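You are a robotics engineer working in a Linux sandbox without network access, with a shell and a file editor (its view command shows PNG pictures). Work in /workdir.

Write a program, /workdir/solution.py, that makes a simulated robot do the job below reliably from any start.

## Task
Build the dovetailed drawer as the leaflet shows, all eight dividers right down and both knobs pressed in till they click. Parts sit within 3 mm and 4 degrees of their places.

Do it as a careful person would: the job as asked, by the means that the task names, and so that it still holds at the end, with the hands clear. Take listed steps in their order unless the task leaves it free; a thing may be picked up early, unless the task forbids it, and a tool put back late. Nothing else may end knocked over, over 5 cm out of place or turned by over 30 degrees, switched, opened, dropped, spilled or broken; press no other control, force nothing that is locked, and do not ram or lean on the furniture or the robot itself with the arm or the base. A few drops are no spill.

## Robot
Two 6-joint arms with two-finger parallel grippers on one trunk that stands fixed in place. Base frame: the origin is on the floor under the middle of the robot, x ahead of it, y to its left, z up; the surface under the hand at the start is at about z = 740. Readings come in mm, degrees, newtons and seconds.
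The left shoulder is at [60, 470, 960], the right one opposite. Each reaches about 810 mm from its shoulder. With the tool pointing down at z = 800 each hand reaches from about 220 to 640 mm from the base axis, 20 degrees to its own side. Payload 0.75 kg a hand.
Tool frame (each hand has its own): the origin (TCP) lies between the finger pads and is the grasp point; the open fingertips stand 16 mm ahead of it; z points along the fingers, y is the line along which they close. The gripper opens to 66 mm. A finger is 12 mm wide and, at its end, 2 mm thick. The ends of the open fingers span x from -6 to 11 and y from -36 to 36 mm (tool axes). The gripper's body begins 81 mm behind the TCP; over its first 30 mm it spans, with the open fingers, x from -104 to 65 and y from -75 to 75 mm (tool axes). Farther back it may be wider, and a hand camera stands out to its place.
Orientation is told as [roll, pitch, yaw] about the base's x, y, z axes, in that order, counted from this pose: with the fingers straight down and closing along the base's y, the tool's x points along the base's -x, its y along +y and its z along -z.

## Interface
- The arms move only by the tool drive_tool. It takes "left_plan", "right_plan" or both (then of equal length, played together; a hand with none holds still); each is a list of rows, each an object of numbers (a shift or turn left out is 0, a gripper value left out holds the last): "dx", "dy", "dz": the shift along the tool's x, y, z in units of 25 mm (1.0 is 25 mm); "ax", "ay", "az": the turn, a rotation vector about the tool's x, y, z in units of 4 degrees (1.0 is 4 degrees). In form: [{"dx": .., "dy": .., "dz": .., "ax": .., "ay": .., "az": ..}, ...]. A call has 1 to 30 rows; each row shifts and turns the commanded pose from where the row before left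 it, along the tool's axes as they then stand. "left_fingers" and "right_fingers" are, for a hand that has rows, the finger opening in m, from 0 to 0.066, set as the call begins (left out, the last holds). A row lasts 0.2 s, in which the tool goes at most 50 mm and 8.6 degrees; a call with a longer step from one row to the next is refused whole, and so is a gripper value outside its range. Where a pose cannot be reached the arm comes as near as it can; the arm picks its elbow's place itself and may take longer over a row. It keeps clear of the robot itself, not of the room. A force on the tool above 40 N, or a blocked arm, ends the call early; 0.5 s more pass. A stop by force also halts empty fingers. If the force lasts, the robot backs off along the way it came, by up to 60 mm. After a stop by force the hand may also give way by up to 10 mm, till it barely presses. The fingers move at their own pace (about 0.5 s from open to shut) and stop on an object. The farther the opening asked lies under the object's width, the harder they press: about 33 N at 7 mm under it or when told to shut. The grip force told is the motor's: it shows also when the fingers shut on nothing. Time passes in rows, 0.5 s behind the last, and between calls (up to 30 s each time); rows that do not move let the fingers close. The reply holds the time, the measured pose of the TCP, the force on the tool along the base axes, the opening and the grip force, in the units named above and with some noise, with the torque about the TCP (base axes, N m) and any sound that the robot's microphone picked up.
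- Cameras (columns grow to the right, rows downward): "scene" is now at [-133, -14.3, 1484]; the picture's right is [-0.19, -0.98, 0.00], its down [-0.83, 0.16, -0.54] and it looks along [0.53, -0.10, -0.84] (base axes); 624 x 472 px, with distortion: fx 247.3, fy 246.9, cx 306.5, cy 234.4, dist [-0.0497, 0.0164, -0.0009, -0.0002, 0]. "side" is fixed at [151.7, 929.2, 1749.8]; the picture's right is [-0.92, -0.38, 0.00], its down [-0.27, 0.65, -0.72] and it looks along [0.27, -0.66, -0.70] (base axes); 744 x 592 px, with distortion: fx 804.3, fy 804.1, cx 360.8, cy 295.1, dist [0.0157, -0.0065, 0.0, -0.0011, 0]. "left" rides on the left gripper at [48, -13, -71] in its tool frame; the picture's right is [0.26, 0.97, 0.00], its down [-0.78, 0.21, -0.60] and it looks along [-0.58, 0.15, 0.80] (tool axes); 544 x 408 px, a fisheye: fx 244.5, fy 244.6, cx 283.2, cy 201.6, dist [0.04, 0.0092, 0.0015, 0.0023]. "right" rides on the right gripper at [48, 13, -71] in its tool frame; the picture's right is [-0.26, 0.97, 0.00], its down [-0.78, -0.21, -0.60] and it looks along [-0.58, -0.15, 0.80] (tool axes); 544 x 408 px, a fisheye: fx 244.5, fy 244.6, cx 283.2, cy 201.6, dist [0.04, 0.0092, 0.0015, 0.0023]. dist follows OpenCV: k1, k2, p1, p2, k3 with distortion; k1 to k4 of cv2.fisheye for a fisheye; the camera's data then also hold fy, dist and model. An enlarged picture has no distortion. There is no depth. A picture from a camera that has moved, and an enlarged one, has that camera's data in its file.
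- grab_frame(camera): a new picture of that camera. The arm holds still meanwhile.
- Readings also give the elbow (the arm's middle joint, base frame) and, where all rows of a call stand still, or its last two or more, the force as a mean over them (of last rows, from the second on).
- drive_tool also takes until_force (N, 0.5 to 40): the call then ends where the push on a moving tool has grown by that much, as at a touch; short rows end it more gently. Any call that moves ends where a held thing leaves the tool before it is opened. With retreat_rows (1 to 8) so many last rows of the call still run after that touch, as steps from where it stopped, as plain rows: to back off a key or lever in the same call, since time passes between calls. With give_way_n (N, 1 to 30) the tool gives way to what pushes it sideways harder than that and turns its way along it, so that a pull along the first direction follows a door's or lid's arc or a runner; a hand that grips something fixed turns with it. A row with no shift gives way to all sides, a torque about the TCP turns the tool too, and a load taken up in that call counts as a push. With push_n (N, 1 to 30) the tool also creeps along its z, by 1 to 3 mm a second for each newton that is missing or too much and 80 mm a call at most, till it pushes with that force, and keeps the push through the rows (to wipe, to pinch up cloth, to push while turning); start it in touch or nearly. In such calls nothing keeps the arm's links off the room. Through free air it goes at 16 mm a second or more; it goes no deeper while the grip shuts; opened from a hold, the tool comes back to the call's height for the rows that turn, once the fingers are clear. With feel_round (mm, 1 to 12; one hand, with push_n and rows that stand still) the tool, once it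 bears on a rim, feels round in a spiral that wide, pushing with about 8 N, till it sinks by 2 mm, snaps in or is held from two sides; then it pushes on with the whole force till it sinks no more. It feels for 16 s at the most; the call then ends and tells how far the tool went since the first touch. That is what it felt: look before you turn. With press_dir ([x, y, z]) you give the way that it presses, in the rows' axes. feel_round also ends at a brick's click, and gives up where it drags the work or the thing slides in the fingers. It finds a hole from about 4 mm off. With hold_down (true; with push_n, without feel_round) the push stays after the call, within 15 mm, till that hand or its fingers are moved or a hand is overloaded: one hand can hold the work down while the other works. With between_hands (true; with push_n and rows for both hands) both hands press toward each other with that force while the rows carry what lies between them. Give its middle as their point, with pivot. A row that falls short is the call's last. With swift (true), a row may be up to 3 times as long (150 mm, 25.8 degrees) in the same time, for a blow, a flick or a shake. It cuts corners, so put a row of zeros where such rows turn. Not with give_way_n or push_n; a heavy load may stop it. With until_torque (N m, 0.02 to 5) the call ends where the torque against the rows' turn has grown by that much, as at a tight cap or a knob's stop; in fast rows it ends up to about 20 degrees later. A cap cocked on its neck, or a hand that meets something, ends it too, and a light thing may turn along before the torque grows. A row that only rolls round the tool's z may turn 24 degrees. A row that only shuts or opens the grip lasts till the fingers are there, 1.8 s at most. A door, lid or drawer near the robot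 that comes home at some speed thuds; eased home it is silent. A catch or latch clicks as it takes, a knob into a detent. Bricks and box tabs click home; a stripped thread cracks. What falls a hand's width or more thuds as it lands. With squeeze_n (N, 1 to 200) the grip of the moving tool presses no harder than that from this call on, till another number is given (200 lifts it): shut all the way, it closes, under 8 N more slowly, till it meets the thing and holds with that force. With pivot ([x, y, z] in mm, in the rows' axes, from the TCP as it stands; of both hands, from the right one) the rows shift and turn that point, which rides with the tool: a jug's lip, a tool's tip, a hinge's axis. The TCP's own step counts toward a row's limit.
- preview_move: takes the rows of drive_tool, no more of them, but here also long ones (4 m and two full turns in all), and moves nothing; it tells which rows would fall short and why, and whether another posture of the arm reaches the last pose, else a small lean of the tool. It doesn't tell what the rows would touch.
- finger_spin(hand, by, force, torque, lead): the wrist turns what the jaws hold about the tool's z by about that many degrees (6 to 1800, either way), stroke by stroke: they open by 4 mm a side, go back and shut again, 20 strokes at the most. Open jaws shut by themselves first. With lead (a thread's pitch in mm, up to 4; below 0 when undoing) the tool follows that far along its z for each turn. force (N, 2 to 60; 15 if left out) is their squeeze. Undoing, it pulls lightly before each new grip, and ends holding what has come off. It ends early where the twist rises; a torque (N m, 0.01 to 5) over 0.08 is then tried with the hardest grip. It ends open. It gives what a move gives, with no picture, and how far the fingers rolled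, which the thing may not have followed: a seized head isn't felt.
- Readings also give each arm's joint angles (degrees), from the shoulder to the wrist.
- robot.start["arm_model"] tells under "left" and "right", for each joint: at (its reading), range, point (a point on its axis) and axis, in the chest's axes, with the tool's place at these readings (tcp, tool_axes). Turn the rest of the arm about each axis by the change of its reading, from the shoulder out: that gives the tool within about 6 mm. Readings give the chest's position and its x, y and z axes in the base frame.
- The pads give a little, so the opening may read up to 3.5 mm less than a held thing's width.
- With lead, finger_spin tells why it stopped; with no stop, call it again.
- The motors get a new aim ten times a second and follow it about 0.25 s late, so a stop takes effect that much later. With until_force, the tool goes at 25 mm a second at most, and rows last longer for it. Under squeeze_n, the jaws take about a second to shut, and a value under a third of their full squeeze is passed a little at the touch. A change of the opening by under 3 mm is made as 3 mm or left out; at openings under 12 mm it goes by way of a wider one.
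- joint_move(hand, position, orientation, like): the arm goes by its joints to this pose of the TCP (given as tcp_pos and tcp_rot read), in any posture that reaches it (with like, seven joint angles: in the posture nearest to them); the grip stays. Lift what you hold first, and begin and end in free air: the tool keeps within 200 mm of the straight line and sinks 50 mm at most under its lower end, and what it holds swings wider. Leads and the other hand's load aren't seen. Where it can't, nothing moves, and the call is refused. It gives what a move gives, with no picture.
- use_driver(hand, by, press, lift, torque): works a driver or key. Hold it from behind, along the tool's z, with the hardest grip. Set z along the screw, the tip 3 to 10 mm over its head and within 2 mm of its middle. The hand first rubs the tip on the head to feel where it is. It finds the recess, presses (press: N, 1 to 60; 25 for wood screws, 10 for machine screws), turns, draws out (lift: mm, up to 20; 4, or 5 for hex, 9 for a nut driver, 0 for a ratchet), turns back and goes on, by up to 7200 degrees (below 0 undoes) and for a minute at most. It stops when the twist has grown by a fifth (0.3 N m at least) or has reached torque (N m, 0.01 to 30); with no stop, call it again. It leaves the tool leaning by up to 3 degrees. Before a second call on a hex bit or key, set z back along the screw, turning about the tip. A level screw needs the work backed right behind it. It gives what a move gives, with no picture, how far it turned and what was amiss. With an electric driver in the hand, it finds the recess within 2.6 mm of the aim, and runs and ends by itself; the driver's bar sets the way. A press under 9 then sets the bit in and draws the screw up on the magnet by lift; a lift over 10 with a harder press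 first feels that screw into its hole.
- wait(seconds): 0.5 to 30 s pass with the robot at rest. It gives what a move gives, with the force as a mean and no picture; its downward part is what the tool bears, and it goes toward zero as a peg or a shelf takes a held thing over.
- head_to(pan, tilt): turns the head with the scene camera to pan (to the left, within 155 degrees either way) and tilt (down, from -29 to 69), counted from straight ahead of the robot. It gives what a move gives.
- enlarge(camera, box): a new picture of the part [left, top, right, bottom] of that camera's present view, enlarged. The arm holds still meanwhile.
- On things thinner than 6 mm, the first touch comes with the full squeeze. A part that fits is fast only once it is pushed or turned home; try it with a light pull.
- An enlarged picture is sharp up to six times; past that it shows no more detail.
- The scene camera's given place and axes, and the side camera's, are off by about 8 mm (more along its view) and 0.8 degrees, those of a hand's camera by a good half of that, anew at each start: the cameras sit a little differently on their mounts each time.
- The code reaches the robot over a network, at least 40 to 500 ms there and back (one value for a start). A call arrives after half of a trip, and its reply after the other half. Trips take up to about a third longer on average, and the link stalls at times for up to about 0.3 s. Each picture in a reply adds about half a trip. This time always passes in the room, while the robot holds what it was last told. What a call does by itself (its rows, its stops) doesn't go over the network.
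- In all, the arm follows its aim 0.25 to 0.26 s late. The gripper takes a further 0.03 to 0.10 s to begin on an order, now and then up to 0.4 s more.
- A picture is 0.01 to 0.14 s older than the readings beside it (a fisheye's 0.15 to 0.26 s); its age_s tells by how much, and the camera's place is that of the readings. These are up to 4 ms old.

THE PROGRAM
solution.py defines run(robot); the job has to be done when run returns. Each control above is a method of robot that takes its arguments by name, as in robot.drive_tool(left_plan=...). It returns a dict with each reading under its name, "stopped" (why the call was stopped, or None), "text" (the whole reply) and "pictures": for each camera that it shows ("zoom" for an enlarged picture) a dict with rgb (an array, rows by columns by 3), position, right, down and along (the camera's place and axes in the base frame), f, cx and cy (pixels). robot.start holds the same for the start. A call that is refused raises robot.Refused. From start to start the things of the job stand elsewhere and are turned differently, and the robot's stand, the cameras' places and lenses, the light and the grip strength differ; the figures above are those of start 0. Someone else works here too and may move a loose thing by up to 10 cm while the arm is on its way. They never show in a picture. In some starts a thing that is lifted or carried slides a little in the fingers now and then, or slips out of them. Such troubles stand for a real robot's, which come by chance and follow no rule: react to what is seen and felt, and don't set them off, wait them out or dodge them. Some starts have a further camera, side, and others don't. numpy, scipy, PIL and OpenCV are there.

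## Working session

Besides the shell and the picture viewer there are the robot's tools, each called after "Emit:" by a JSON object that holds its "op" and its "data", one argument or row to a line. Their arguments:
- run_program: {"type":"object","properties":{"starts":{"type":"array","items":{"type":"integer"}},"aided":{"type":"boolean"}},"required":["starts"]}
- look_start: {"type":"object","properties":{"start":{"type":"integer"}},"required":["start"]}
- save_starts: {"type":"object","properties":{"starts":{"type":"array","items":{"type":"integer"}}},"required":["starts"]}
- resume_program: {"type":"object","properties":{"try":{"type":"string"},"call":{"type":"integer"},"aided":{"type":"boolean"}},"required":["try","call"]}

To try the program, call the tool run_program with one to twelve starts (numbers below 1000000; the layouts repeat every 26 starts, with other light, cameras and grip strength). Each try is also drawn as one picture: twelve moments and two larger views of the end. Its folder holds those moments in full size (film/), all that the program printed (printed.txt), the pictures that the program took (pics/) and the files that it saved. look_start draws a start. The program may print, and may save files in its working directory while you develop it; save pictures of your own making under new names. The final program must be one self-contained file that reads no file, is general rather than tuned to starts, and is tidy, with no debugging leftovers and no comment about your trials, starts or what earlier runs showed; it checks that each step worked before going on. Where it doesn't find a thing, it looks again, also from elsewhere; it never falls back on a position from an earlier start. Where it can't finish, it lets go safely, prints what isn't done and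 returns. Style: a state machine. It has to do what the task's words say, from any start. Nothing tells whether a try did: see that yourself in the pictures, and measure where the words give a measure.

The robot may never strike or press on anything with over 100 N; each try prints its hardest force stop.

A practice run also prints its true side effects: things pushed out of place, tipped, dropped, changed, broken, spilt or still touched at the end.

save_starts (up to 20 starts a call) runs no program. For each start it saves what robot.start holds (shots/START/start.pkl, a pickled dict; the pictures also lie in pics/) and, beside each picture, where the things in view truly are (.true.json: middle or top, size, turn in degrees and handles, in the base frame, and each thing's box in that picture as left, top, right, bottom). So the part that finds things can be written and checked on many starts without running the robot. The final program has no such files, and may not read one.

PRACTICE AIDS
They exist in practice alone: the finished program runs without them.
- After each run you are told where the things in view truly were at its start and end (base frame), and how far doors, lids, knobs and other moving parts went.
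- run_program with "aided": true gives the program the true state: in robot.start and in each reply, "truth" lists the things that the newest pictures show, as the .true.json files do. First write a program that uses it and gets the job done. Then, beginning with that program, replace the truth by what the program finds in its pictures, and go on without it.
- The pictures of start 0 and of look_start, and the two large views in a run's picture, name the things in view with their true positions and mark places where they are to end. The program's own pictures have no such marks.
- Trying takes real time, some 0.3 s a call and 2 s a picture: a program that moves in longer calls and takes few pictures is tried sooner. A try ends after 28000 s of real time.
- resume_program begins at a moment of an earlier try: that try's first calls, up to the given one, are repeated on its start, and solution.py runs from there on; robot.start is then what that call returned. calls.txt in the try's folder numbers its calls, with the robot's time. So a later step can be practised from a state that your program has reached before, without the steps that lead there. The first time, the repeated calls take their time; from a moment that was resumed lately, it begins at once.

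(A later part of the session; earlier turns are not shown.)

```bash
cd /workdir; cat dev/h_grasp.py; sed -n 1,290p dev/i_build.py
```

```text
# ---------------------------------------------------------------- grasps

def clearance(T, openings, points):
    """The room between the gripper at this pose and these points, for each opening."""
    local = carry(inverse(T), points)
    local = np.vstack([local[np.linalg.norm(local + 50 * EZ, axis=1) < 140], 140 * EZ])
    palm = min(PALM.depth(local).min(), carry(T, np.vstack(PALM.corners))[:, 2].min() - TABLE) - 4
    local[:, 1] = abs(local[:, 1])
    tips = [carry(T, box((-2.4, 7.5), (-opening / 2, opening / 2), [TIP]))[:, 2].min() - TABLE for opening in openings]
    fingers = [FINGERS[1].depth(local - EY * opening / 2).min() for opening in openings]
    return np.minimum(np.minimum(fingers, palm), 7 + 4 * np.array(tips))


def edge_points(bodies, but=None):
    deck = np.array([(178, y, 832) for y in range(-600, 600, 4)])
    return np.vstack([deck] + [carry(body.T, body.solid.point[::2]) for body in bodies if body is not but])


def leanings(point, roll_deg=0, aside=0):
    """Tool poses that put the fingertips on a point from above, leaning along x by different angles.

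    With aside it is the tip of the open finger toward -y, and with roll the tool also points toward +y."""
    return [pose(point, turn(EX * roll_deg * DEG) @ turn(EY * tilt * DEG) @ turn(EZ * yaw) @ DOWN)
            @ pose((-2.5, aside * np.cos(yaw), -TIP)) for tilt in range(-55, 56, 5) for yaw in (0, np.pi)]


def pointing_out(heading, distance):
    """The axes of a tool that leans just enough to reach so far from the shoulder."""
    return turn(EZ * heading) @ turn(-EY * np.arcsin(np.clip((distance - 555) / 216, 0, 0.8))) @ DOWN


def slant(T):
    """The cost of a tool that does not point straight down."""
    return 16 * (1 + T[2, 2])


INNER, OUTER = 5, 0


class Grasp:
    """A hold on a part: the tool's pose in the part's frame, and the way to take the part and to seat it."""

    # The height of the fingertips in the part's frame, and their places along it, between grooves and notches.
    PLACES = dict(side=(WALL - 24, (-19.5, 19.5)), back=(WALL - 26, (-19.7, 19.7, -59, 59)),
                  face=(WALL - 26, (-19.7, 19.7, -59, 59)), long=(DIVIDER - 17, (-59, 59)),
                  short=(DIVIDER - 14, (-19.5, 19.5, -16, 16, -23, 23)), knob=(-3.5, (-19,)))
    MARGINS = np.array([11, 9, 7, 5, 3.5])
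    STOPOVER, HOPELESS = 35, 90

    def __init__(self, arm, part, hold, cost=0.0):
        self.arm, self.part, self.hold, self.cost = arm, part, hold, cost
        self.opening = self.release = min(66, span(part, hold) + 16)
        self.flip, self.drop = np.eye(4), 0

    @property
    def from_top(self):
        return self.hold[2, 2] < -0.3

    @property
    def lead(self):
        """A divider goes in with the end first that is nearer to the fingers."""
        return np.sign(carry(self.hold, EZ * TIP)[0])

    @staticmethod
    def holds(part):
        """Tool poses in the part's frame, each with its cost. A fallen part may also be held by its edges or its foot."""
        height, offsets = Grasp.PLACES[part.kind]
        holds = [(hold, (offset / 30) ** 2 * (part.kind in BOARDS)) for offset in offsets for hold in leanings((offset, 0, height))]
        if part.kind == "knob":
            # The lower corner of a leaning fingertip has to stay above the rails of the tray.
            return [(pose(axes=turn(EX * roll * DEG)) @ pose((6 * hold[0, 2], 0, 5 * abs(hold[0, 2]) + abs(roll) / 9)) @ hold,
                     (roll / 4) ** 2) for hold, _ in holds for roll in (0, 10, -10, 18, -18)]
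        if part.T[2, 2] < 0.9:
            half = THICKNESS[part.kind] / 2
            rise = part.solid.middle[2] + max(0.7 - half, half - 11) - height
            holds += [(about(part.solid.middle, EX * k * np.pi / 2) @ lifted(hold, k % 2 * (rise + 5 * abs(hold[0, 2]))), cost + 5)
                      for hold, cost in holds[:92] for k in (1, 2, 3)]
        return holds

    def room(self, T, points):
        """The cost of the fingers' lack of room with the part at this pose, and their best opening."""
        width = span(self.part, self.hold)
        openings = np.minimum(width + 2 * self.MARGINS, 66)
        room = np.minimum((openings - width) / 2, clearance(T @ self.hold, openings, points))
        return (max(0, 7 - room.max()) / 1.5) ** 2, openings[np.argmax(room)]

    def strain_over(self, seat):
        """A divider comes tilted. Its leading end should be in the hand camera's view, and as a touch makes the arm
        give outward, it should be the outer one."""
        if self.part.kind not in DIVIDERS:
            return self.arm.strain(seat @ self.hold, 65)
        end = self.lead * self.part.solid.high[0]
        unseen, inner = self.hold[0, 0] * end < 0, (seat[:3, 3] - self.arm.chain.shoulder) @ seat[:3, 0] * end < 0
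        return self.arm.strain(lifted(seat, 5) @ pose(axes=turn(EY * 10 / end)) @ self.hold, 60) + 6 * unseen + INNER * inner + OUTER * (not inner)

    def plan_seating(self, seat, points, limit):
        """Gives the cost, or else the limit. A divider may go in either way round, and be let go a little over its seat."""
        ways = 1 + (self.part.kind in DIVIDERS)
        for flip in (np.eye(4), flat(0, 0, 0, np.pi))[:ways * self.from_top]:
            strain = self.strain_over(seat @ flip)
            for drop in (0, 13)[:ways]:
                if strain + 0.7 * drop < limit:
                    lack, opening = self.room(lifted(seat @ flip, drop), points)
                    if strain + 0.7 * drop + lack < limit:
                        limit, self.flip, self.drop, self.release = strain + 0.7 * drop + lack, flip, drop, opening
        return limit

    @classmethod
    def plan(cls, arms, part, seat, points, stopovers):
        """The easiest grasp. One that does not serve at the seat costs a stopover, the more if there were some already."""
        stopover = cls.STOPOVER * (1 + stopovers)
        grasps = [cls(arm, part, hold, cost + slant(part.T @ hold) + arm.strain(part.T @ hold, 50))
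                  for hold, cost in cls.holds(part) if (part.T @ hold)[2, 2] < 0.2 for arm in arms]
        best = cls(None, part, DOWN, cls.HOPELESS + stopover)
        for grasp in sorted(grasps, key=lambda grasp: grasp.cost):
            if grasp.cost > min(best.cost, cls.HOPELESS):
                break
            lack, grasp.opening = grasp.room(part.T, points)
            grasp.cost += lack
            grasp.cost += grasp.plan_seating(seat, points, min(stopover, best.cost - grasp.cost + 1))
            best = min(best, grasp, key=lambda grasp: grasp.cost)
        return best


# ---------------------------------------------------------------- the job

class Job:
    """A seat in the drawer, given in the bottom's frame, and the part that is to go there."""

    def __init__(self, name, kind, place):
        self.name, self.kind, self.place = name, kind, place
        self.part = self.grasp = self.origin = None
        self.flip = np.eye(4)
        self.troubles = self.misses = self.mends = self.stopovers = 0


def leaflet():
    """The seats in the leaflet's order. The face goes to the robot's right."""
    quarter, front = np.pi / 2, SHOULDER + THICKNESS["face"]
    return ([Job("the far side", "side", flat(SIDE_AT, 0, 0, quarter)),
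             Job("the near side", "side", flat(-SIDE_AT, 0, 0, -quarter)),
             Job("the back", "back", flat(0, SHOULDER + THICKNESS["back"] / 2, 0, np.pi)),
             Job("the face", "face", flat(0, -SHOULDER - THICKNESS["face"] / 2, 0))]
            + [Job(f"knob {k + 1}", "knob", flat(x, -front, HOLE_HEIGHT, quarter)) for k, x in enumerate((HOLE_AT, -HOLE_AT))]
            + [Job(f"long divider {k + 1}", "long", flat(0, y, FLOOR)) for k, y in enumerate(LONG_AT)]
            + [Job(f"short divider {k + 1}", "short", flat(x, 0, FLOOR, quarter)) for k, x in enumerate(SHORT_AT[::-1])])


class Builder:
    """The state machine: each state does a step, checks it, and returns the next state."""

    MOST_TROUBLES, MOST_MENDS, MOST_DRAGS, MOST_STOPOVERS = 12, 4, 12, 4

    def __init__(self, robot):
        self.rig = Rig(robot)
        self.bench = Bench(self.rig)
        self.jobs, self.done, self.doubtful, self.arm, self.drags = leaflet(), [], [], None, 0
        self.calibrated = self.sited = self.inspected = False

    def step(self, state):
        try:
            return state()
        except (Trouble, ValueError, ArithmeticError, LookupError, cv2.error) as trouble:
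            print(f"{self.job.name}: {trouble}")
            self.job.troubles += 1
            self.job.misses = self.job.misses + 1 if isinstance(trouble, Missing) else 0
            if state == self.give_up:
                return None
            return self.recover if self.job.troubles <= self.MOST_TROUBLES else self.give_up

    # ---- helpers

    @property
    def job(self):
        return self.jobs[0] if self.jobs else self.done[-1]

    @property
    def seat(self):
        return self.bench.seat(self.job.kind, self.job.place) @ self.job.flip

    @property
    def lead(self):
        return self.job.grasp.lead

    def use(self, arm):
        """Sends the other arm out of the way."""
        for other in self.rig.arms:
            if other is not arm and not other.held:
                other.withdraw()
        self.arm = arm
        return arm

    def plan(self, part, job, arms=None, obstacles=()):
        points = edge_points(self.bench.bodies + list(obstacles), part)
        return Grasp.plan(arms or self.rig.arms, part, self.bench.seat(job.kind, job.place), points, job.stopovers)

    def before_grasp(self, distance):
        """The hand comes straight down on a part that stands, and along its fingers on a stray."""
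        T = self.job.part.T @ self.job.grasp.hold
        return T @ pose(-EZ * distance) if self.job.part in self.bench.strays else lifted(T, distance)

    def tool_for(self, shift=(0, 0, 0), pitch=0.0):
        """The tool's pose at which the held part lies at its seat, shifted and pitched in the seat's axes."""
        return self.seat @ pose(shift, turn(EY * pitch)) @ inverse(self.arm.grip)

    def offset(self):
        """Where the part lies from its seat, in the seat's axes."""
        T = inverse(self.seat) @ self.job.part.T
        return np.r_[T[:3, 3], turn_of(T)]

    def end_heights(self):
        """How high the part's two ends stand over its seat."""
        half = min(self.job.part.solid.high[0], SIDE_AT)
        return carry(inverse(self.seat) @ self.job.part.T, [(-half, 0, 0), (half, 0, 0)])[:, 2]

    def on_tails(self):
        """Whether the part is a board that has taken both tails; lifting it then would lift the drawer."""
        return (self.job.kind in ("back", "face") and np.linalg.norm(self.offset()[:2]) < 8
                and self.end_heights().max() < WALL - 4)

    def at_seat(self):
        """Whether the part is at its seat, or some of the way down to it."""
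        offset = self.offset()
        return (np.linalg.norm(offset[:2]) < 14 and np.linalg.norm(offset[3:]) < 10 * DEG
                and abs(offset[2]) < self.job.part.solid.high[2] - 4)

    def move(self, shift, step=2.0, learning=0.0):
        """Moves the held part to a place near its seat; gives where it has got to."""
        self.arm.line(self.tool_for(shift), step, learning=learning)
        return self.offset()

    def home_in(self, via, shift, tolerance=0.5):
        self.arm.home_in(self.tool_for(via), self.tool_for(shift), tolerance)

    def look(self):
        """Looks at the held part and the drawer; gives where the part lies from its seat."""
        self.bench.look(self.arm, [self.job.part] + self.bench.built)
        return self.offset()

    def lower(self, heights, across=0.0):
        """Slides the held part down in stages, and wiggles it where it does not follow."""
        for height in heights:
            wiggle = ((0, 0), (0, 1.5), (0, -1.5), (2, 0), (-2, 0), (0, 0))
            if all(self.move((x, across + y, height), 4)[2] > max(height, 0) + 5 for x, y in wiggle):
                raise Trouble("it sticks on the way down")

    def approach(self, body, holds, opening):
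        """Takes an empty hand over the easiest of these tool poses, which are in the body's axes; gives it."""
        points = edge_points(self.bench.bodies, body)

        def cost(arm, hold):
            room = clearance(body.T @ hold, [opening], points)[0]
            return arm.strain(body.T @ hold, 60) + slant(hold) + (max(0, 3 - room) / 2) ** 2 + 3 * (arm is not self.arm)

        arm, hold = min(((arm, hold) for arm in self.rig.arms for hold in holds), key=lambda option: cost(*option))
        self.use(arm).travel(arm.overhead(body.T @ hold), opening)
        arm.jump(arm.planned)
        self.bench.look(arm, self.bench.built, need=[body])
        return hold

    # ---- making ready

    def begin(self):
        for arm in self.rig.arms:
            arm.jump(arm.rest)
        return self.survey

    def survey(self):
        for arm in self.rig.arms:
            arm.withdraw()
        self.bench.survey()
        if self.arm and self.arm.held:
            return self.bring
        return self.choose if self.sited else self.slide_bottom if self.calibrated else self.calibrate

    def calibrate(self):
        """Each hand looks over the parts from two places; then all that the head has seen is tied to the arms."""
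        for arm in self.rig.arms:
            x, y, _ = self.bench.bottom.T[:3, 3]
            for back, aside, height, yaw in ((150, 170, 190, -10), (110, 110, 130, -35)):
                place = flat(max(x - back, 310), y + arm.side * aside, TABLE + height, arm.side * yaw * DEG)
                self.use(arm).travel(place @ pose(axes=DOWN), 66)
                self.bench.look(arm)
        self.bench.anchor()
        self.calibrated = True
        return self.slide_bottom

    def slide_bottom(self):
        bottom, drag = self.bench.bottom, Sliding(self.bench).plan()
        if drag is None or self.drags >= self.MOST_DRAGS:
            bottom.T, self.sited = flat(*bottom.T[:3, 3], wrap(yaw_of(bottom.T), np.pi)), True
            return self.choose
        self.drags += 1
        start, end, expected = drag
        reach = {arm: max(np.linalg.norm((p - arm.chain.shoulder)[:2]) for p in (start, end)) for arm in self.rig.arms}
        arm = self.use(min(reach, key=lambda arm: reach[arm] - 25 * (arm is self.arm)))
        outward = np.arctan2(*((start + end) / 2 - arm.chain.shoulder)[1::-1])
        touch = pose(start, pointing_out(outward, reach[arm])) @ pose(-EZ * TIP)
        arm.travel(arm.overhead(touch), opening=0)
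        self.bench.look(arm, [bottom])
        arm.line(lifted(touch, 12))
        arm.line(lifted(touch, 3), 5, learning=0)
        arm.send([arm.aim] * 4, push_n=12)
        shares = np.linspace(0, 1, int(np.linalg.norm(end - start) / 8) + 3)[1:]
        arm.send([pose((end - start) * share) @ arm.aim for share in np.r_[shares, 1]], push_n=12)
        arm.back_off(EZ * 100)
        bottom.T = expected
        self.bench.locate([bottom], 60)
        return self.slide_bottom

    # ---- fetching a part

    def choose(self):
        job, bench = self.job, self.bench
        if bench.lost:
            return self.search
        if not self.jobs:
            return self.inspect
        if job.part in bench.built:
            return self.revisit
        loose = [part for part in bench.bodies if part.kind == job.kind and part not in bench.built]
        return self.plan_grasp([part for part in loose if part in bench.strays][:1] or loose)

    def plan_grasp(self, parts):
        """Takes the part that is easiest to bring; of two, it also minds which is left for the next seat."""
        grasps = [self.plan(part, self.job) for part in parts]
        costs = np.array([1.1 * grasp.cost for grasp in grasps])
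        if len(parts) == 2:
            costs += [self.plan(part, self.jobs[1]).cost for part in parts[::-1]]
        self.job.grasp, self.job.part = grasps[costs.argmin()], parts[costs.argmin()]
        if self.job.grasp.arm is None:
            raise Missing("no hand can take it")
        return self.reach

    def reach(self):
        part, grasp = self.job.part, self.job.grasp
        arm, stray = self.use(grasp.arm), part in self.bench.strays
        arm.travel(arm.overhead(self.before_grasp(70 * stray)), grasp.opening)
        arm.jump(arm.planned)
        doubts = {part: leeway(5, 3) if arm.other.held else leeway(2, 1.5)} if stray else {}
        self.bench.look(arm, self.bench.group_of(part), doubts, [part])
        return self.take

    def take(self):
        arm, job, part, bench = self.arm, self.job, self.job.part, self.bench
        if part in bench.strays:
            distance, doubt = 32, leeway(1.5, 0.7)
        else:
            distance = part.corners()[:, 2].max() + 6 - arm.lowest(self.before_grasp(0))
            doubt = leeway(np.array([1.5, 0.5, 0]), np.array([0, 0, 0.3]))
        arm.line(self.before_grasp(distance), 10)
        bench.look(arm, doubts={part: doubt}, need=bench.group_of(part))
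        arm.home_in(self.before_grasp(7), self.before_grasp(job.troubles % 3), 1.4, 3)
        arm.set_fingers(0)
        if not arm.grips(part):
            raise Missing("the fingers have missed it")
        bench.take_out(part)
        arm.held, arm.grip, job.misses = part, inverse(job.grasp.hold), 0
        if arm.other.held:
            arm.other.held = None
            arm.other.set_fingers(66)
            arm.other.line(arm.other.planned @ pose(-EZ * 50), 5)
        else:
            job.origin = part.T
        if self.on_tails():
            return self.lower_board
        self.use(arm)
        self.lift_out()
        bench.look(arm)
        return self.bring

    def lift_out(self):
        """Lifts the held part; a side or a knob at its seat is first drawn back."""
        arm, outward = self.arm, dict(side=-EY, knob=-EX).get(self.job.kind)
        if outward is not None and np.linalg.norm(self.offset()[:3]) < 14:
            arm.line(pose(self.seat[:3, :3] @ outward * 16) @ arm.pose, 3, learning=0)
        arm.line(arm.overhead(arm.pose), 10, learning=0)

    def bring(self):
        arm, job = self.use(self.arm), self.job
        job.grasp, job.flip = Grasp(arm, job.part, inverse(arm.grip)), np.eye(4)
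        if not job.grasp.from_top:
            return self.hand_over
        limit = Grasp.STOPOVER * (1.3 + job.stopovers)
        if job.grasp.plan_seating(self.seat, edge_points(self.bench.bodies, job.part), limit) >= limit:
            return self.stop_over
        job.flip = job.grasp.flip
        shift = dict(side=-20 * EY, knob=-30 * EX, back=-10 * EY, face=-10 * EY).get(job.kind, np.zeros(3))
        arm.travel(arm.overhead(self.tool_for(shift)))
        self.look()
        return dict(side=self.stand_side, back=self.start_board, face=self.start_board, knob=self.start_knob,
                    long=self.start_divider, short=self.start_divider)[job.kind]

    def hand_over(self):
        """A part that was taken by its edges or its foot is held out, so that the other hand can take its top."""
        giver, taker, part = self.arm, self.arm.other, self.job.part

        def cost(T):
            given, taken = T @ inverse(giver.grip), [T @ flat(0, 0, WALL, yaw) @ pose(axes=DOWN) for yaw in (0, np.pi)]
            return (giver.strain(given) + min(map(taker.strain, taken)) + (slant(given) ** 2 + slant(taken[0]) ** 2) / 10
                    + 10 * given[1, 2] * giver.side)

        shown = min((flat(410, 0, TABLE + 190, yaw) @ pose(axes=turn(EX * roll * DEG)) @ pose(-part.solid.middle)
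                     for yaw in (0, np.pi) for roll in range(-90, 91, 15)), key=cost)
        giver.travel(shown @ inverse(giver.grip))
        self.bench.look(giver)
        self.job.grasp = self.plan(part, self.job, [taker], giver.fingers(giver.pose, BLADES, "finger"))
        if self.job.grasp.arm is None:
            raise Trouble("the other hand can't take it")
        self.bench.add_stray(part)
        return self.reach
```

```bash
cd /workdir; sed -n 291,700p dev/i_build.py
```

```text
    def stop_over(self):
        """The hold does not serve at the seat: the part is stood at a free place, and taken anew."""
        part, options = self.job.part, []
        for place in self.places_to_stand():
            others = edge_points(self.bench.bodies, part)
            options.append((Grasp.plan(self.rig.arms, Body(part.kind, place), self.seat, others, 0).cost, place))
            if options[-1][0] < 15 or len(options) == 40:
                break
        self.job.stopovers += 1
        if not options or self.job.stopovers > self.MOST_STOPOVERS:
            raise Trouble("it can't be brought to its seat")
        self.set_down(min(options, key=lambda option: option[0])[1])
        return self.choose

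    def places_to_stand(self):
        arm, points = self.arm, edge_points(self.bench.bodies, self.arm.held)
        grasp = Grasp(arm, arm.held, inverse(arm.grip))
        return (place for place in self.bench.free_places(arm.held)
                if arm.strain(place @ grasp.hold, 50) < 10 and grasp.room(place, points)[0] < 5)

    def set_down(self, place):
        arm, part = self.arm, self.arm.held
        arm.travel(lifted(place @ inverse(arm.grip), 22))
        self.bench.look(arm)
        arm.home_in(lifted(place @ inverse(arm.grip), 12), lifted(place @ inverse(arm.grip), 5), 0.8)
        arm.line(lifted(place @ inverse(arm.grip), -2), 1.5, learning=0)
        arm.set_fingers(min(66, arm.opening + 16))
        arm.held, part.T = None, pose(np.r_[part.T[:2, 3], place[2, 3]], place[:3, :3])
        self.bench.add_stray(part)
        arm.line(arm.overhead(arm.pose), 6)

    # ---- fitting it

    def stand_side(self):
        """Standing by itself, the side has its groove at just the tongue's height."""
        self.move((0, -16, 9), 10, 0.3)
        self.look()
        self.home_in((0, -13, 8), (0, -9, 3), 0.7)
        aim = 0
        for _ in range(4):
            along, _, height = self.move((aim, -8, -2), 1.5)[:3]
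            if height > 4:
                raise Trouble("it does not come down on the table")
            if abs(along) < 0.35:
                break
            aim -= 0.7 * along
        return self.release

    def start_board(self):
        along = (0, 1.5, -1.5)[self.job.troubles % 3]
        self.move((along, -5, WALL + 10), 6, 0.3)
        self.look()
        self.home_in((along, -3.5, WALL + 10), (along, -0.6, WALL + 2.5))
        self.move((along, -0.2, WALL - 10), 1.5)
        self.look()
        return self.lower_board if self.on_tails() else self.catch_second_tail

    def catch_second_tail(self):
        """Where the sides stand a little too far apart, the board draws the one that it has caught to the other."""
        for along in (2, 4, -2):
            first, second = self.end_heights()
            if min(first, second) > WALL - 3:
                break
            toward = np.sign(second - first)
            for shift in (self.offset()[0], toward * along):
                self.arm.line(self.tool_for((shift, -0.2, WALL - 1), -toward * 7 / SIDE_AT), 1.0, learning=0)
            self.move((toward * along, -0.2, WALL - 10), 1.5)
            self.look()
            if self.on_tails():
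                return self.lower_board
        raise Trouble("it stands on the tails")

    def lower_board(self):
        """On the way the board draws the sides out a little, as it would else catch on the bottom's edge."""
        self.lower([height for height in (36, 26) if height < self.offset()[2]] + [17], -0.5)
        corners = carry(inverse(self.seat) @ self.bench.bottom.T, box((-115, 115), (-SHOULDER, SHOULDER), [0]))
        gap = corners[:, 1].min() - self.job.part.solid.high[1]
        across = self.move((0, min(0, gap) - 3.5 - self.job.troubles % 3, 17), 1)[1] + 1.2
        self.move((0, across, 17), 1)
        self.lower((6, -2), across)
        self.move((0, 3, -1), 1)
        self.look()
        if self.end_heights().max() > 3:
            raise Trouble("it is not down")
        return self.release

    def divider_ends(self):
        """How far a divider's leading and trailing ends are from their places: along, aside, and over the rim."""
        ends = np.outer((1, -1), EX) * self.lead * self.job.part.solid.high[0]
        T = inverse(self.seat) @ self.job.part.T
        heights = carry(T, ends)[:, 2] - RIM
        return np.c_[(carry(T, ends - np.outer(heights, EZ)) - ends)[:, :2] * (self.lead, 1), heights]

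    def tilted(self, along, heights, sways=(0, 0)):
        """The tool's pose that puts a divider's ends there; the wrist alone sways, as the big joints would stick."""
        end = self.lead * self.job.part.solid.high[0]
        T = pose((end + along * self.lead, 0, RIM)) @ pose(axes=turn(EY * np.diff(heights) / (2 * end)))
        T = T @ pose((-end, 0, heights[0])) @ inverse(self.arm.grip)
        wrist, yaw = T[:3, 3] - self.arm.chain.palm * T[:3, 2], (sways[0] - sways[1]) / (2 * end)
        return self.seat @ about(wrist, ((sways[0] - yaw * (end - wrist[0])) / (wrist[2] - RIM), 0, yaw)) @ T

    def start_divider(self):
        """The leading end comes down inside the drawer, and is wiped along the wall till it snaps into its groove."""
        arm, heights, aside = self.arm, np.array([-7, 12]), -2.5
        arm.line(self.tilted(-14, heights + 14), 6)
        self.look()
        arm.home_in(self.tilted(-14, heights + 4, [aside] * 2), self.tilted(-5.5, heights, [aside] * 2), 1.2)
        arm.line(self.tilted(0, heights, [aside] * 2), 1.0, learning=0)
        for goal in (3, -4.5, 4.5):
            for _ in range(2):
                if (goal - self.divider_ends()[0, 1]) * np.sign(goal) > 0.8:
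                    aside = np.clip(aside + goal - self.divider_ends()[0, 1], -9, 9)
                    arm.line(self.tilted(0.6, heights, [aside] * 2), 1.0, learning=0)
            arm.line(self.tilted(0.6, heights, [self.divider_ends()[0, 1] - np.sign(goal)] * 2), 1.0, learning=0)
            self.look()
            along, aside, height = self.divider_ends()[0]
            if height > -2:
                break
            if along > -1.5 and abs(aside) < 0.4 * abs(goal):
                return self.level_divider
        raise Trouble("its end does not find the groove")

    def level_divider(self):
        """The trailing end sways while it comes down on the rim, and so finds its groove too."""
        for sway in (2.5, 3.5):
            along = 0.5
            for k, height in enumerate((5, 2, -1, -4, -7, -10)):
                self.arm.line(self.tilted(along, (-10, height), (0, sway * (-1) ** k)), 1.0, learning=0)
                along -= np.clip(self.divider_ends()[0, 0], -1.5, 0)
            self.arm.line(self.tilted(0, (-12, -12)), 1.0, learning=0)
            self.look()
            _, asides, heights = self.divider_ends().T
            if heights.max() < -3.5 and abs(asides[1]) < 2:
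                return self.lower_divider
        raise Trouble("one end stands on the rim")

    def lower_divider(self):
        drop = self.job.grasp.drop
        self.lower((20, drop) if drop else (20, 8, -3))
        self.look()
        if self.end_heights().max() > 8 + drop:
            raise Trouble("it is not down")
        return self.release

    def start_knob(self):
        self.move((-22, 0, 5), 10, 0.3)
        for _ in range(2):
            self.look()
            self.home_in((-21, 0, 2), (-13, 0, 0))
        self.move((0, 0, 0), 1.5)
        offset = self.look()
        if offset[0] < -5 or np.hypot(*offset[1:3]) > 2:
            raise Trouble("the peg has missed the hole")
        return self.release

    def release(self):
        arm, job = self.arm, self.job
        arm.set_fingers(job.grasp.release)
        arm.held = None
        self.join()
        arm.line(arm.overhead(arm.pose), 10)
        return self.check

    def join(self):
        self.job.part.place, self.job.mends = self.job.place @ self.job.flip, 0
        self.bench.built.append(self.job.part)

    # ---- checking it, and pushing it home

    def revisit(self):
        """Takes a hand back over a part that is in the drawer."""
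        if apart(self.arm.pose, self.seat)[0] > 170:
            self.approach(self.job.part, leanings((0, 0, WALL)), self.arm.opening)
        return self.check

    def check(self):
        job, part, bench = self.job, self.job.part, self.bench
        if job.kind == "side":
            part.T, doubt = flat(*part.T[:2, 3], TABLE, yaw_of(part.T)), leeway(np.array([1.5, 3, 0]), np.array([0, 0, 1]))
        elif job.kind == "knob":
            doubt = leeway(np.array([5, 0.5, 0.5]), 1)
        else:
            doubt = leeway(np.array([1, 1, 3 + 0.6 * abs(self.offset()[2])]), np.array([0, 1.5, 0.4]))
        bench.look(self.arm, bench.built, {part: doubt}, [part])
        mend, job.misses = self.mend_for(), 0
        if mend and mend != self.retake and job.mends < self.MOST_MENDS:
            job.mends += 1
            return mend
        if mend and not self.inspected:
            return self.retake
        if mend:
            self.doubtful.append(job)
        bench.confirm(part)
        self.done.append(self.jobs.pop(0))
        return self.choose

    def mend_for(self):
        """The state that brings a part home from where it lies; None if it is home."""
        kind, (along, across, height, _, _, yaw) = self.job.kind, self.offset()
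        if kind == "side":
            if abs(along) > 5:
                return self.retake
            if abs(yaw) > 0.5 * DEG and across > -3.5:
                return self.slide_side
            return self.push_wall if across < -1.5 - 0.3 * self.job.mends else None
        if kind == "knob":
            return self.retake if along < -9 or np.hypot(across, height) > 3 else self.pinch_knob if along < -0.7 else None
        highest = self.end_heights().max()
        if highest > 2 + 0.5 * self.job.mends:
            return self.press_down if highest < self.job.part.solid.high[2] - 4 else self.retake
        return self.push_wall if kind == "face" and self.job.mends == 0 and self.bench.slack() > 2.3 else None

    def push_wall(self):
        """One fingertip pushes low on the outside, while the other stays clear of what is inside.

        The trunk leaves no room to push on the near side, so the bottom is pushed into it from the far side."""
        part, bench, (along, across) = self.job.part, self.bench, self.offset()[:2]
        wall, height, roll = (bench.built[1], 8, 9) if part.kind == "side" else (part, 28, 32)
        outside = wall.solid.low[1]
        hold = self.approach(wall, leanings((0, outside - 7, height), roll, 33), 66)
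        arm, start = self.arm, wall.T @ hold
        arm.line(lifted(start, 12), 10, learning=0.7)
        arm.line(start, 4)
        arm.line(pose(wall.T[:3, 1] * (13 - across)) @ start, 1.5, learning=0)
        pushed = (arm.pose[:3, 3] - start[:3, 3]) @ wall.T[:3, 1] - 7
        arm.line(pose(-wall.T[:3, 1] * 12) @ arm.planned, 3, learning=0)
        arm.line(arm.overhead(arm.planned), 10)
        put(bench.built, pose(wall.T[:3, 1] * max(0, pushed + across * (wall is part))) @ bench.bottom.T)
        part.T = self.seat @ pose(EX * along)
        return self.check

    def slide_side(self):
        """A corner of the tongue stands on the root of a tail: the side is drawn along till the corner drops in."""
        side, way = self.job.part, -np.sign(self.offset()[5])
        opening = THICKNESS["side"] + 16
        hold = self.approach(side, [hold for hold, _ in Grasp.holds(side)], opening)
        arm = self.arm
        arm.line(lifted(side.T @ hold, 12), 10, learning=0.7)
        arm.line(side.T @ hold, 4)
        arm.set_fingers(0)
        gripped, distance = arm.pose, max(0, -way * self.offset()[0]) + 1.2
        for extra in (0, 1, 2):
            arm.line(side.T @ pose(((distance + extra) * way, 0, -1)) @ hold, 0.8, learning=0)
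            if (arm.pose - gripped)[:3, 3] @ side.T[:3, 0] * way > distance - 0.8:
                break
        arm.set_fingers(opening)
        arm.line(arm.overhead(arm.planned), 10)
        side.T = side.T @ pose(-EX * self.offset()[0])
        return self.push_wall

    def pinch_knob(self):
        """One finger goes inside the face and one behind the knob, so that the drawer isn't pushed along."""
        knob = self.job.part
        middle = (THICKNESS["face"] - self.offset()[0] + knob.solid.low[0]) / 2 + 1
        knob.T = self.seat @ pose(EX * self.offset()[0])
        hold = self.approach(knob, [flat(middle, 0, 0, np.pi / 2) @ T for T in leanings((0, 0, -6))], 66)
        self.arm.line(knob.T @ hold, 6)
        self.arm.set_fingers(0, 6)
        self.arm.set_fingers(66)
        self.arm.line(self.arm.overhead(self.arm.planned), 10)
        knob.T = self.seat
        return self.check

    def press_down(self):
        """The shut fingers press on the higher end, or near the middle."""
        part, (first, second) = self.job.part, self.end_heights()
        along = 19.5 if abs(first - second) < 3 else np.sign(second - first) * (58 if part.kind == "short" else 98)
        top = (along, 0, part.solid.high[2])
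        hold = self.approach(part, [flat(*top, np.pi / 2) @ T for T in leanings((0, 0, 0))] + leanings(top), 0)
        self.arm.line(lifted(part.T @ hold, 10), 10, learning=0.7)
        self.arm.line(lifted(part.T @ hold, 2), 3, learning=0)
        self.arm.send([self.arm.aim] * 15, push_n=15)
        self.arm.back_off(EZ * 90)
        part.T = between(part.T, self.seat, 0.7)
        return self.check

    def retake(self):
        print(f"{self.job.name}: it is not at its seat")
        self.job.troubles += 1
        return self.plan_grasp([self.job.part]) if self.job.troubles <= self.MOST_TROUBLES else self.give_up

    # ---- ending, and getting out of trouble

    def inspect(self):
        """Checks the boards, knobs and dividers once more, now that all are in; the face comes last."""
        if self.inspected:
            return self.finish
        self.inspected, self.jobs, self.done = True, self.done[:3:-1] + self.done[2:4], self.done[:2]
        for job in self.jobs:
            job.mends = 0
        return self.choose

    def finish(self):
        self.use(None)
        print("Not sure to be home: " + ", ".join(job.name for job in self.doubtful) if self.doubtful else "The drawer is built.")
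        return None

    def recover(self):
        """Takes the hand, with what it holds, out of the work the way it came; then tries again."""
        arm, job, bench = self.arm, self.job, self.bench
        if arm is None:
            return self.survey
        for holder in self.rig.arms:
            if holder.held and not holder.grips(holder.held):
                bench.lose(holder.held)
                holder.held = None
        if arm.held and self.on_tails():
            return self.lower_board if job.troubles % 3 else self.release
        if arm.held:
            self.lift_out()
        else:
            if arm.opening > 3 and arm.squeeze > 5:
                arm.set_fingers(arm.opening + 12)
            if job.part in bench.strays:
                arm.line(arm.pose @ pose(-EZ * 40), 6, learning=0)
            arm.line(arm.overhead(arm.pose), 6, learning=0)
        arm.jump(arm.planned)
        if arm.other.held:
            bench.take_out(job.part)
            arm = self.use(arm.other)
        if not arm.held and job.misses > 1 and job.part not in bench.confirmed | {None}:
            job.misses = 0
            bench.lose(job.part)
        return self.bring if arm.held and job.troubles % 3 else self.survey

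    def search(self):
        """Finds a part that has fallen: roughly with the head, then with a hand too, each time from another side."""
        job, bench, part = self.job, self.bench, self.bench.lost[0]
        self.use(None)
        last, reach = part.T, 60 + 30 * job.troubles
        likely = [last] + [job.origin] * (part is job.part and job.origin is not None)
        head = bench.zoom_round(part, reach)
        if Fallen([head], part, bench.bodies, reach).find(likely) > 0.5:
            likely, reach = likely + [part.T], 30
        else:
            part.T = last
        arm = self.use(min(self.rig.arms, key=lambda arm: np.linalg.norm(part.centre() - arm.chain.shoulder)))
        outward = np.arctan2(*(part.centre() - arm.chain.shoulder)[1::-1]) + (25, 0, -25)[job.troubles % 3] * DEG
        back = pose(np.array([0.6, 0, -0.5]) * part.solid.high[0] - 110 * EZ)
        looks = [arm.overhead(flat(*part.centre(), outward) @ pose(axes=turn(EY * tilt * DEG) @ DOWN) @ back) for tilt in range(-50, 31, 10)]
        arm.travel(min(looks, key=lambda T: arm.strain(T) + slant(T) + max(0, 280 - T[0, 3])), 66)
        hand = bench.look(arm).views[0]
        if Fallen([hand, head], part, bench.bodies, reach).find(likely) < 0.45:
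            part.T = last
            raise Trouble(f"the fallen {part.kind} is not to be seen")
        if part.kind == "knob":
            along = part.T[:3, 0]
            across = unit(np.cross(EZ + 0.1 * unit(arm.chain.shoulder - part.centre()) * (along[2] > 0.7), along))
            part.T = pose(part.T[:3, 3], np.c_[along, across, np.cross(along, across)])
        elif part.kind in BOARDS and abs(part.T[2, 2]) < 0.8:
            lie_right_way([hand, head], part, bench.bodies)
        elif part.kind in BOARDS:
            part.T = part.T @ about(part.solid.middle, EY * np.pi * (part.T[2, 2] < 0))
            face_right_way([hand, head], part)
        bench.add_stray(part)
        if part is job.part and self.at_seat():
            bench.take_out(part)
            self.join()
        return self.choose

    def give_up(self):
        """Lets go of what a hand holds, at a free place or where it was taken, and takes the hands away."""
        print("Not done: " + ", ".join(job.name for job in self.jobs))
        for arm in self.rig.arms:
            if arm.held and arm.grips(arm.held):
                self.use(arm)
                if self.on_tails():
                    self.release()
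                else:
                    self.lift_out()
                    self.set_down(next(self.places_to_stand(), self.job.origin))
            arm.held = None
        self.use(None)
        return None


def run(robot):
    builder = Builder(robot)
    state = builder.begin
    while state:
        state = builder.step(state)
```

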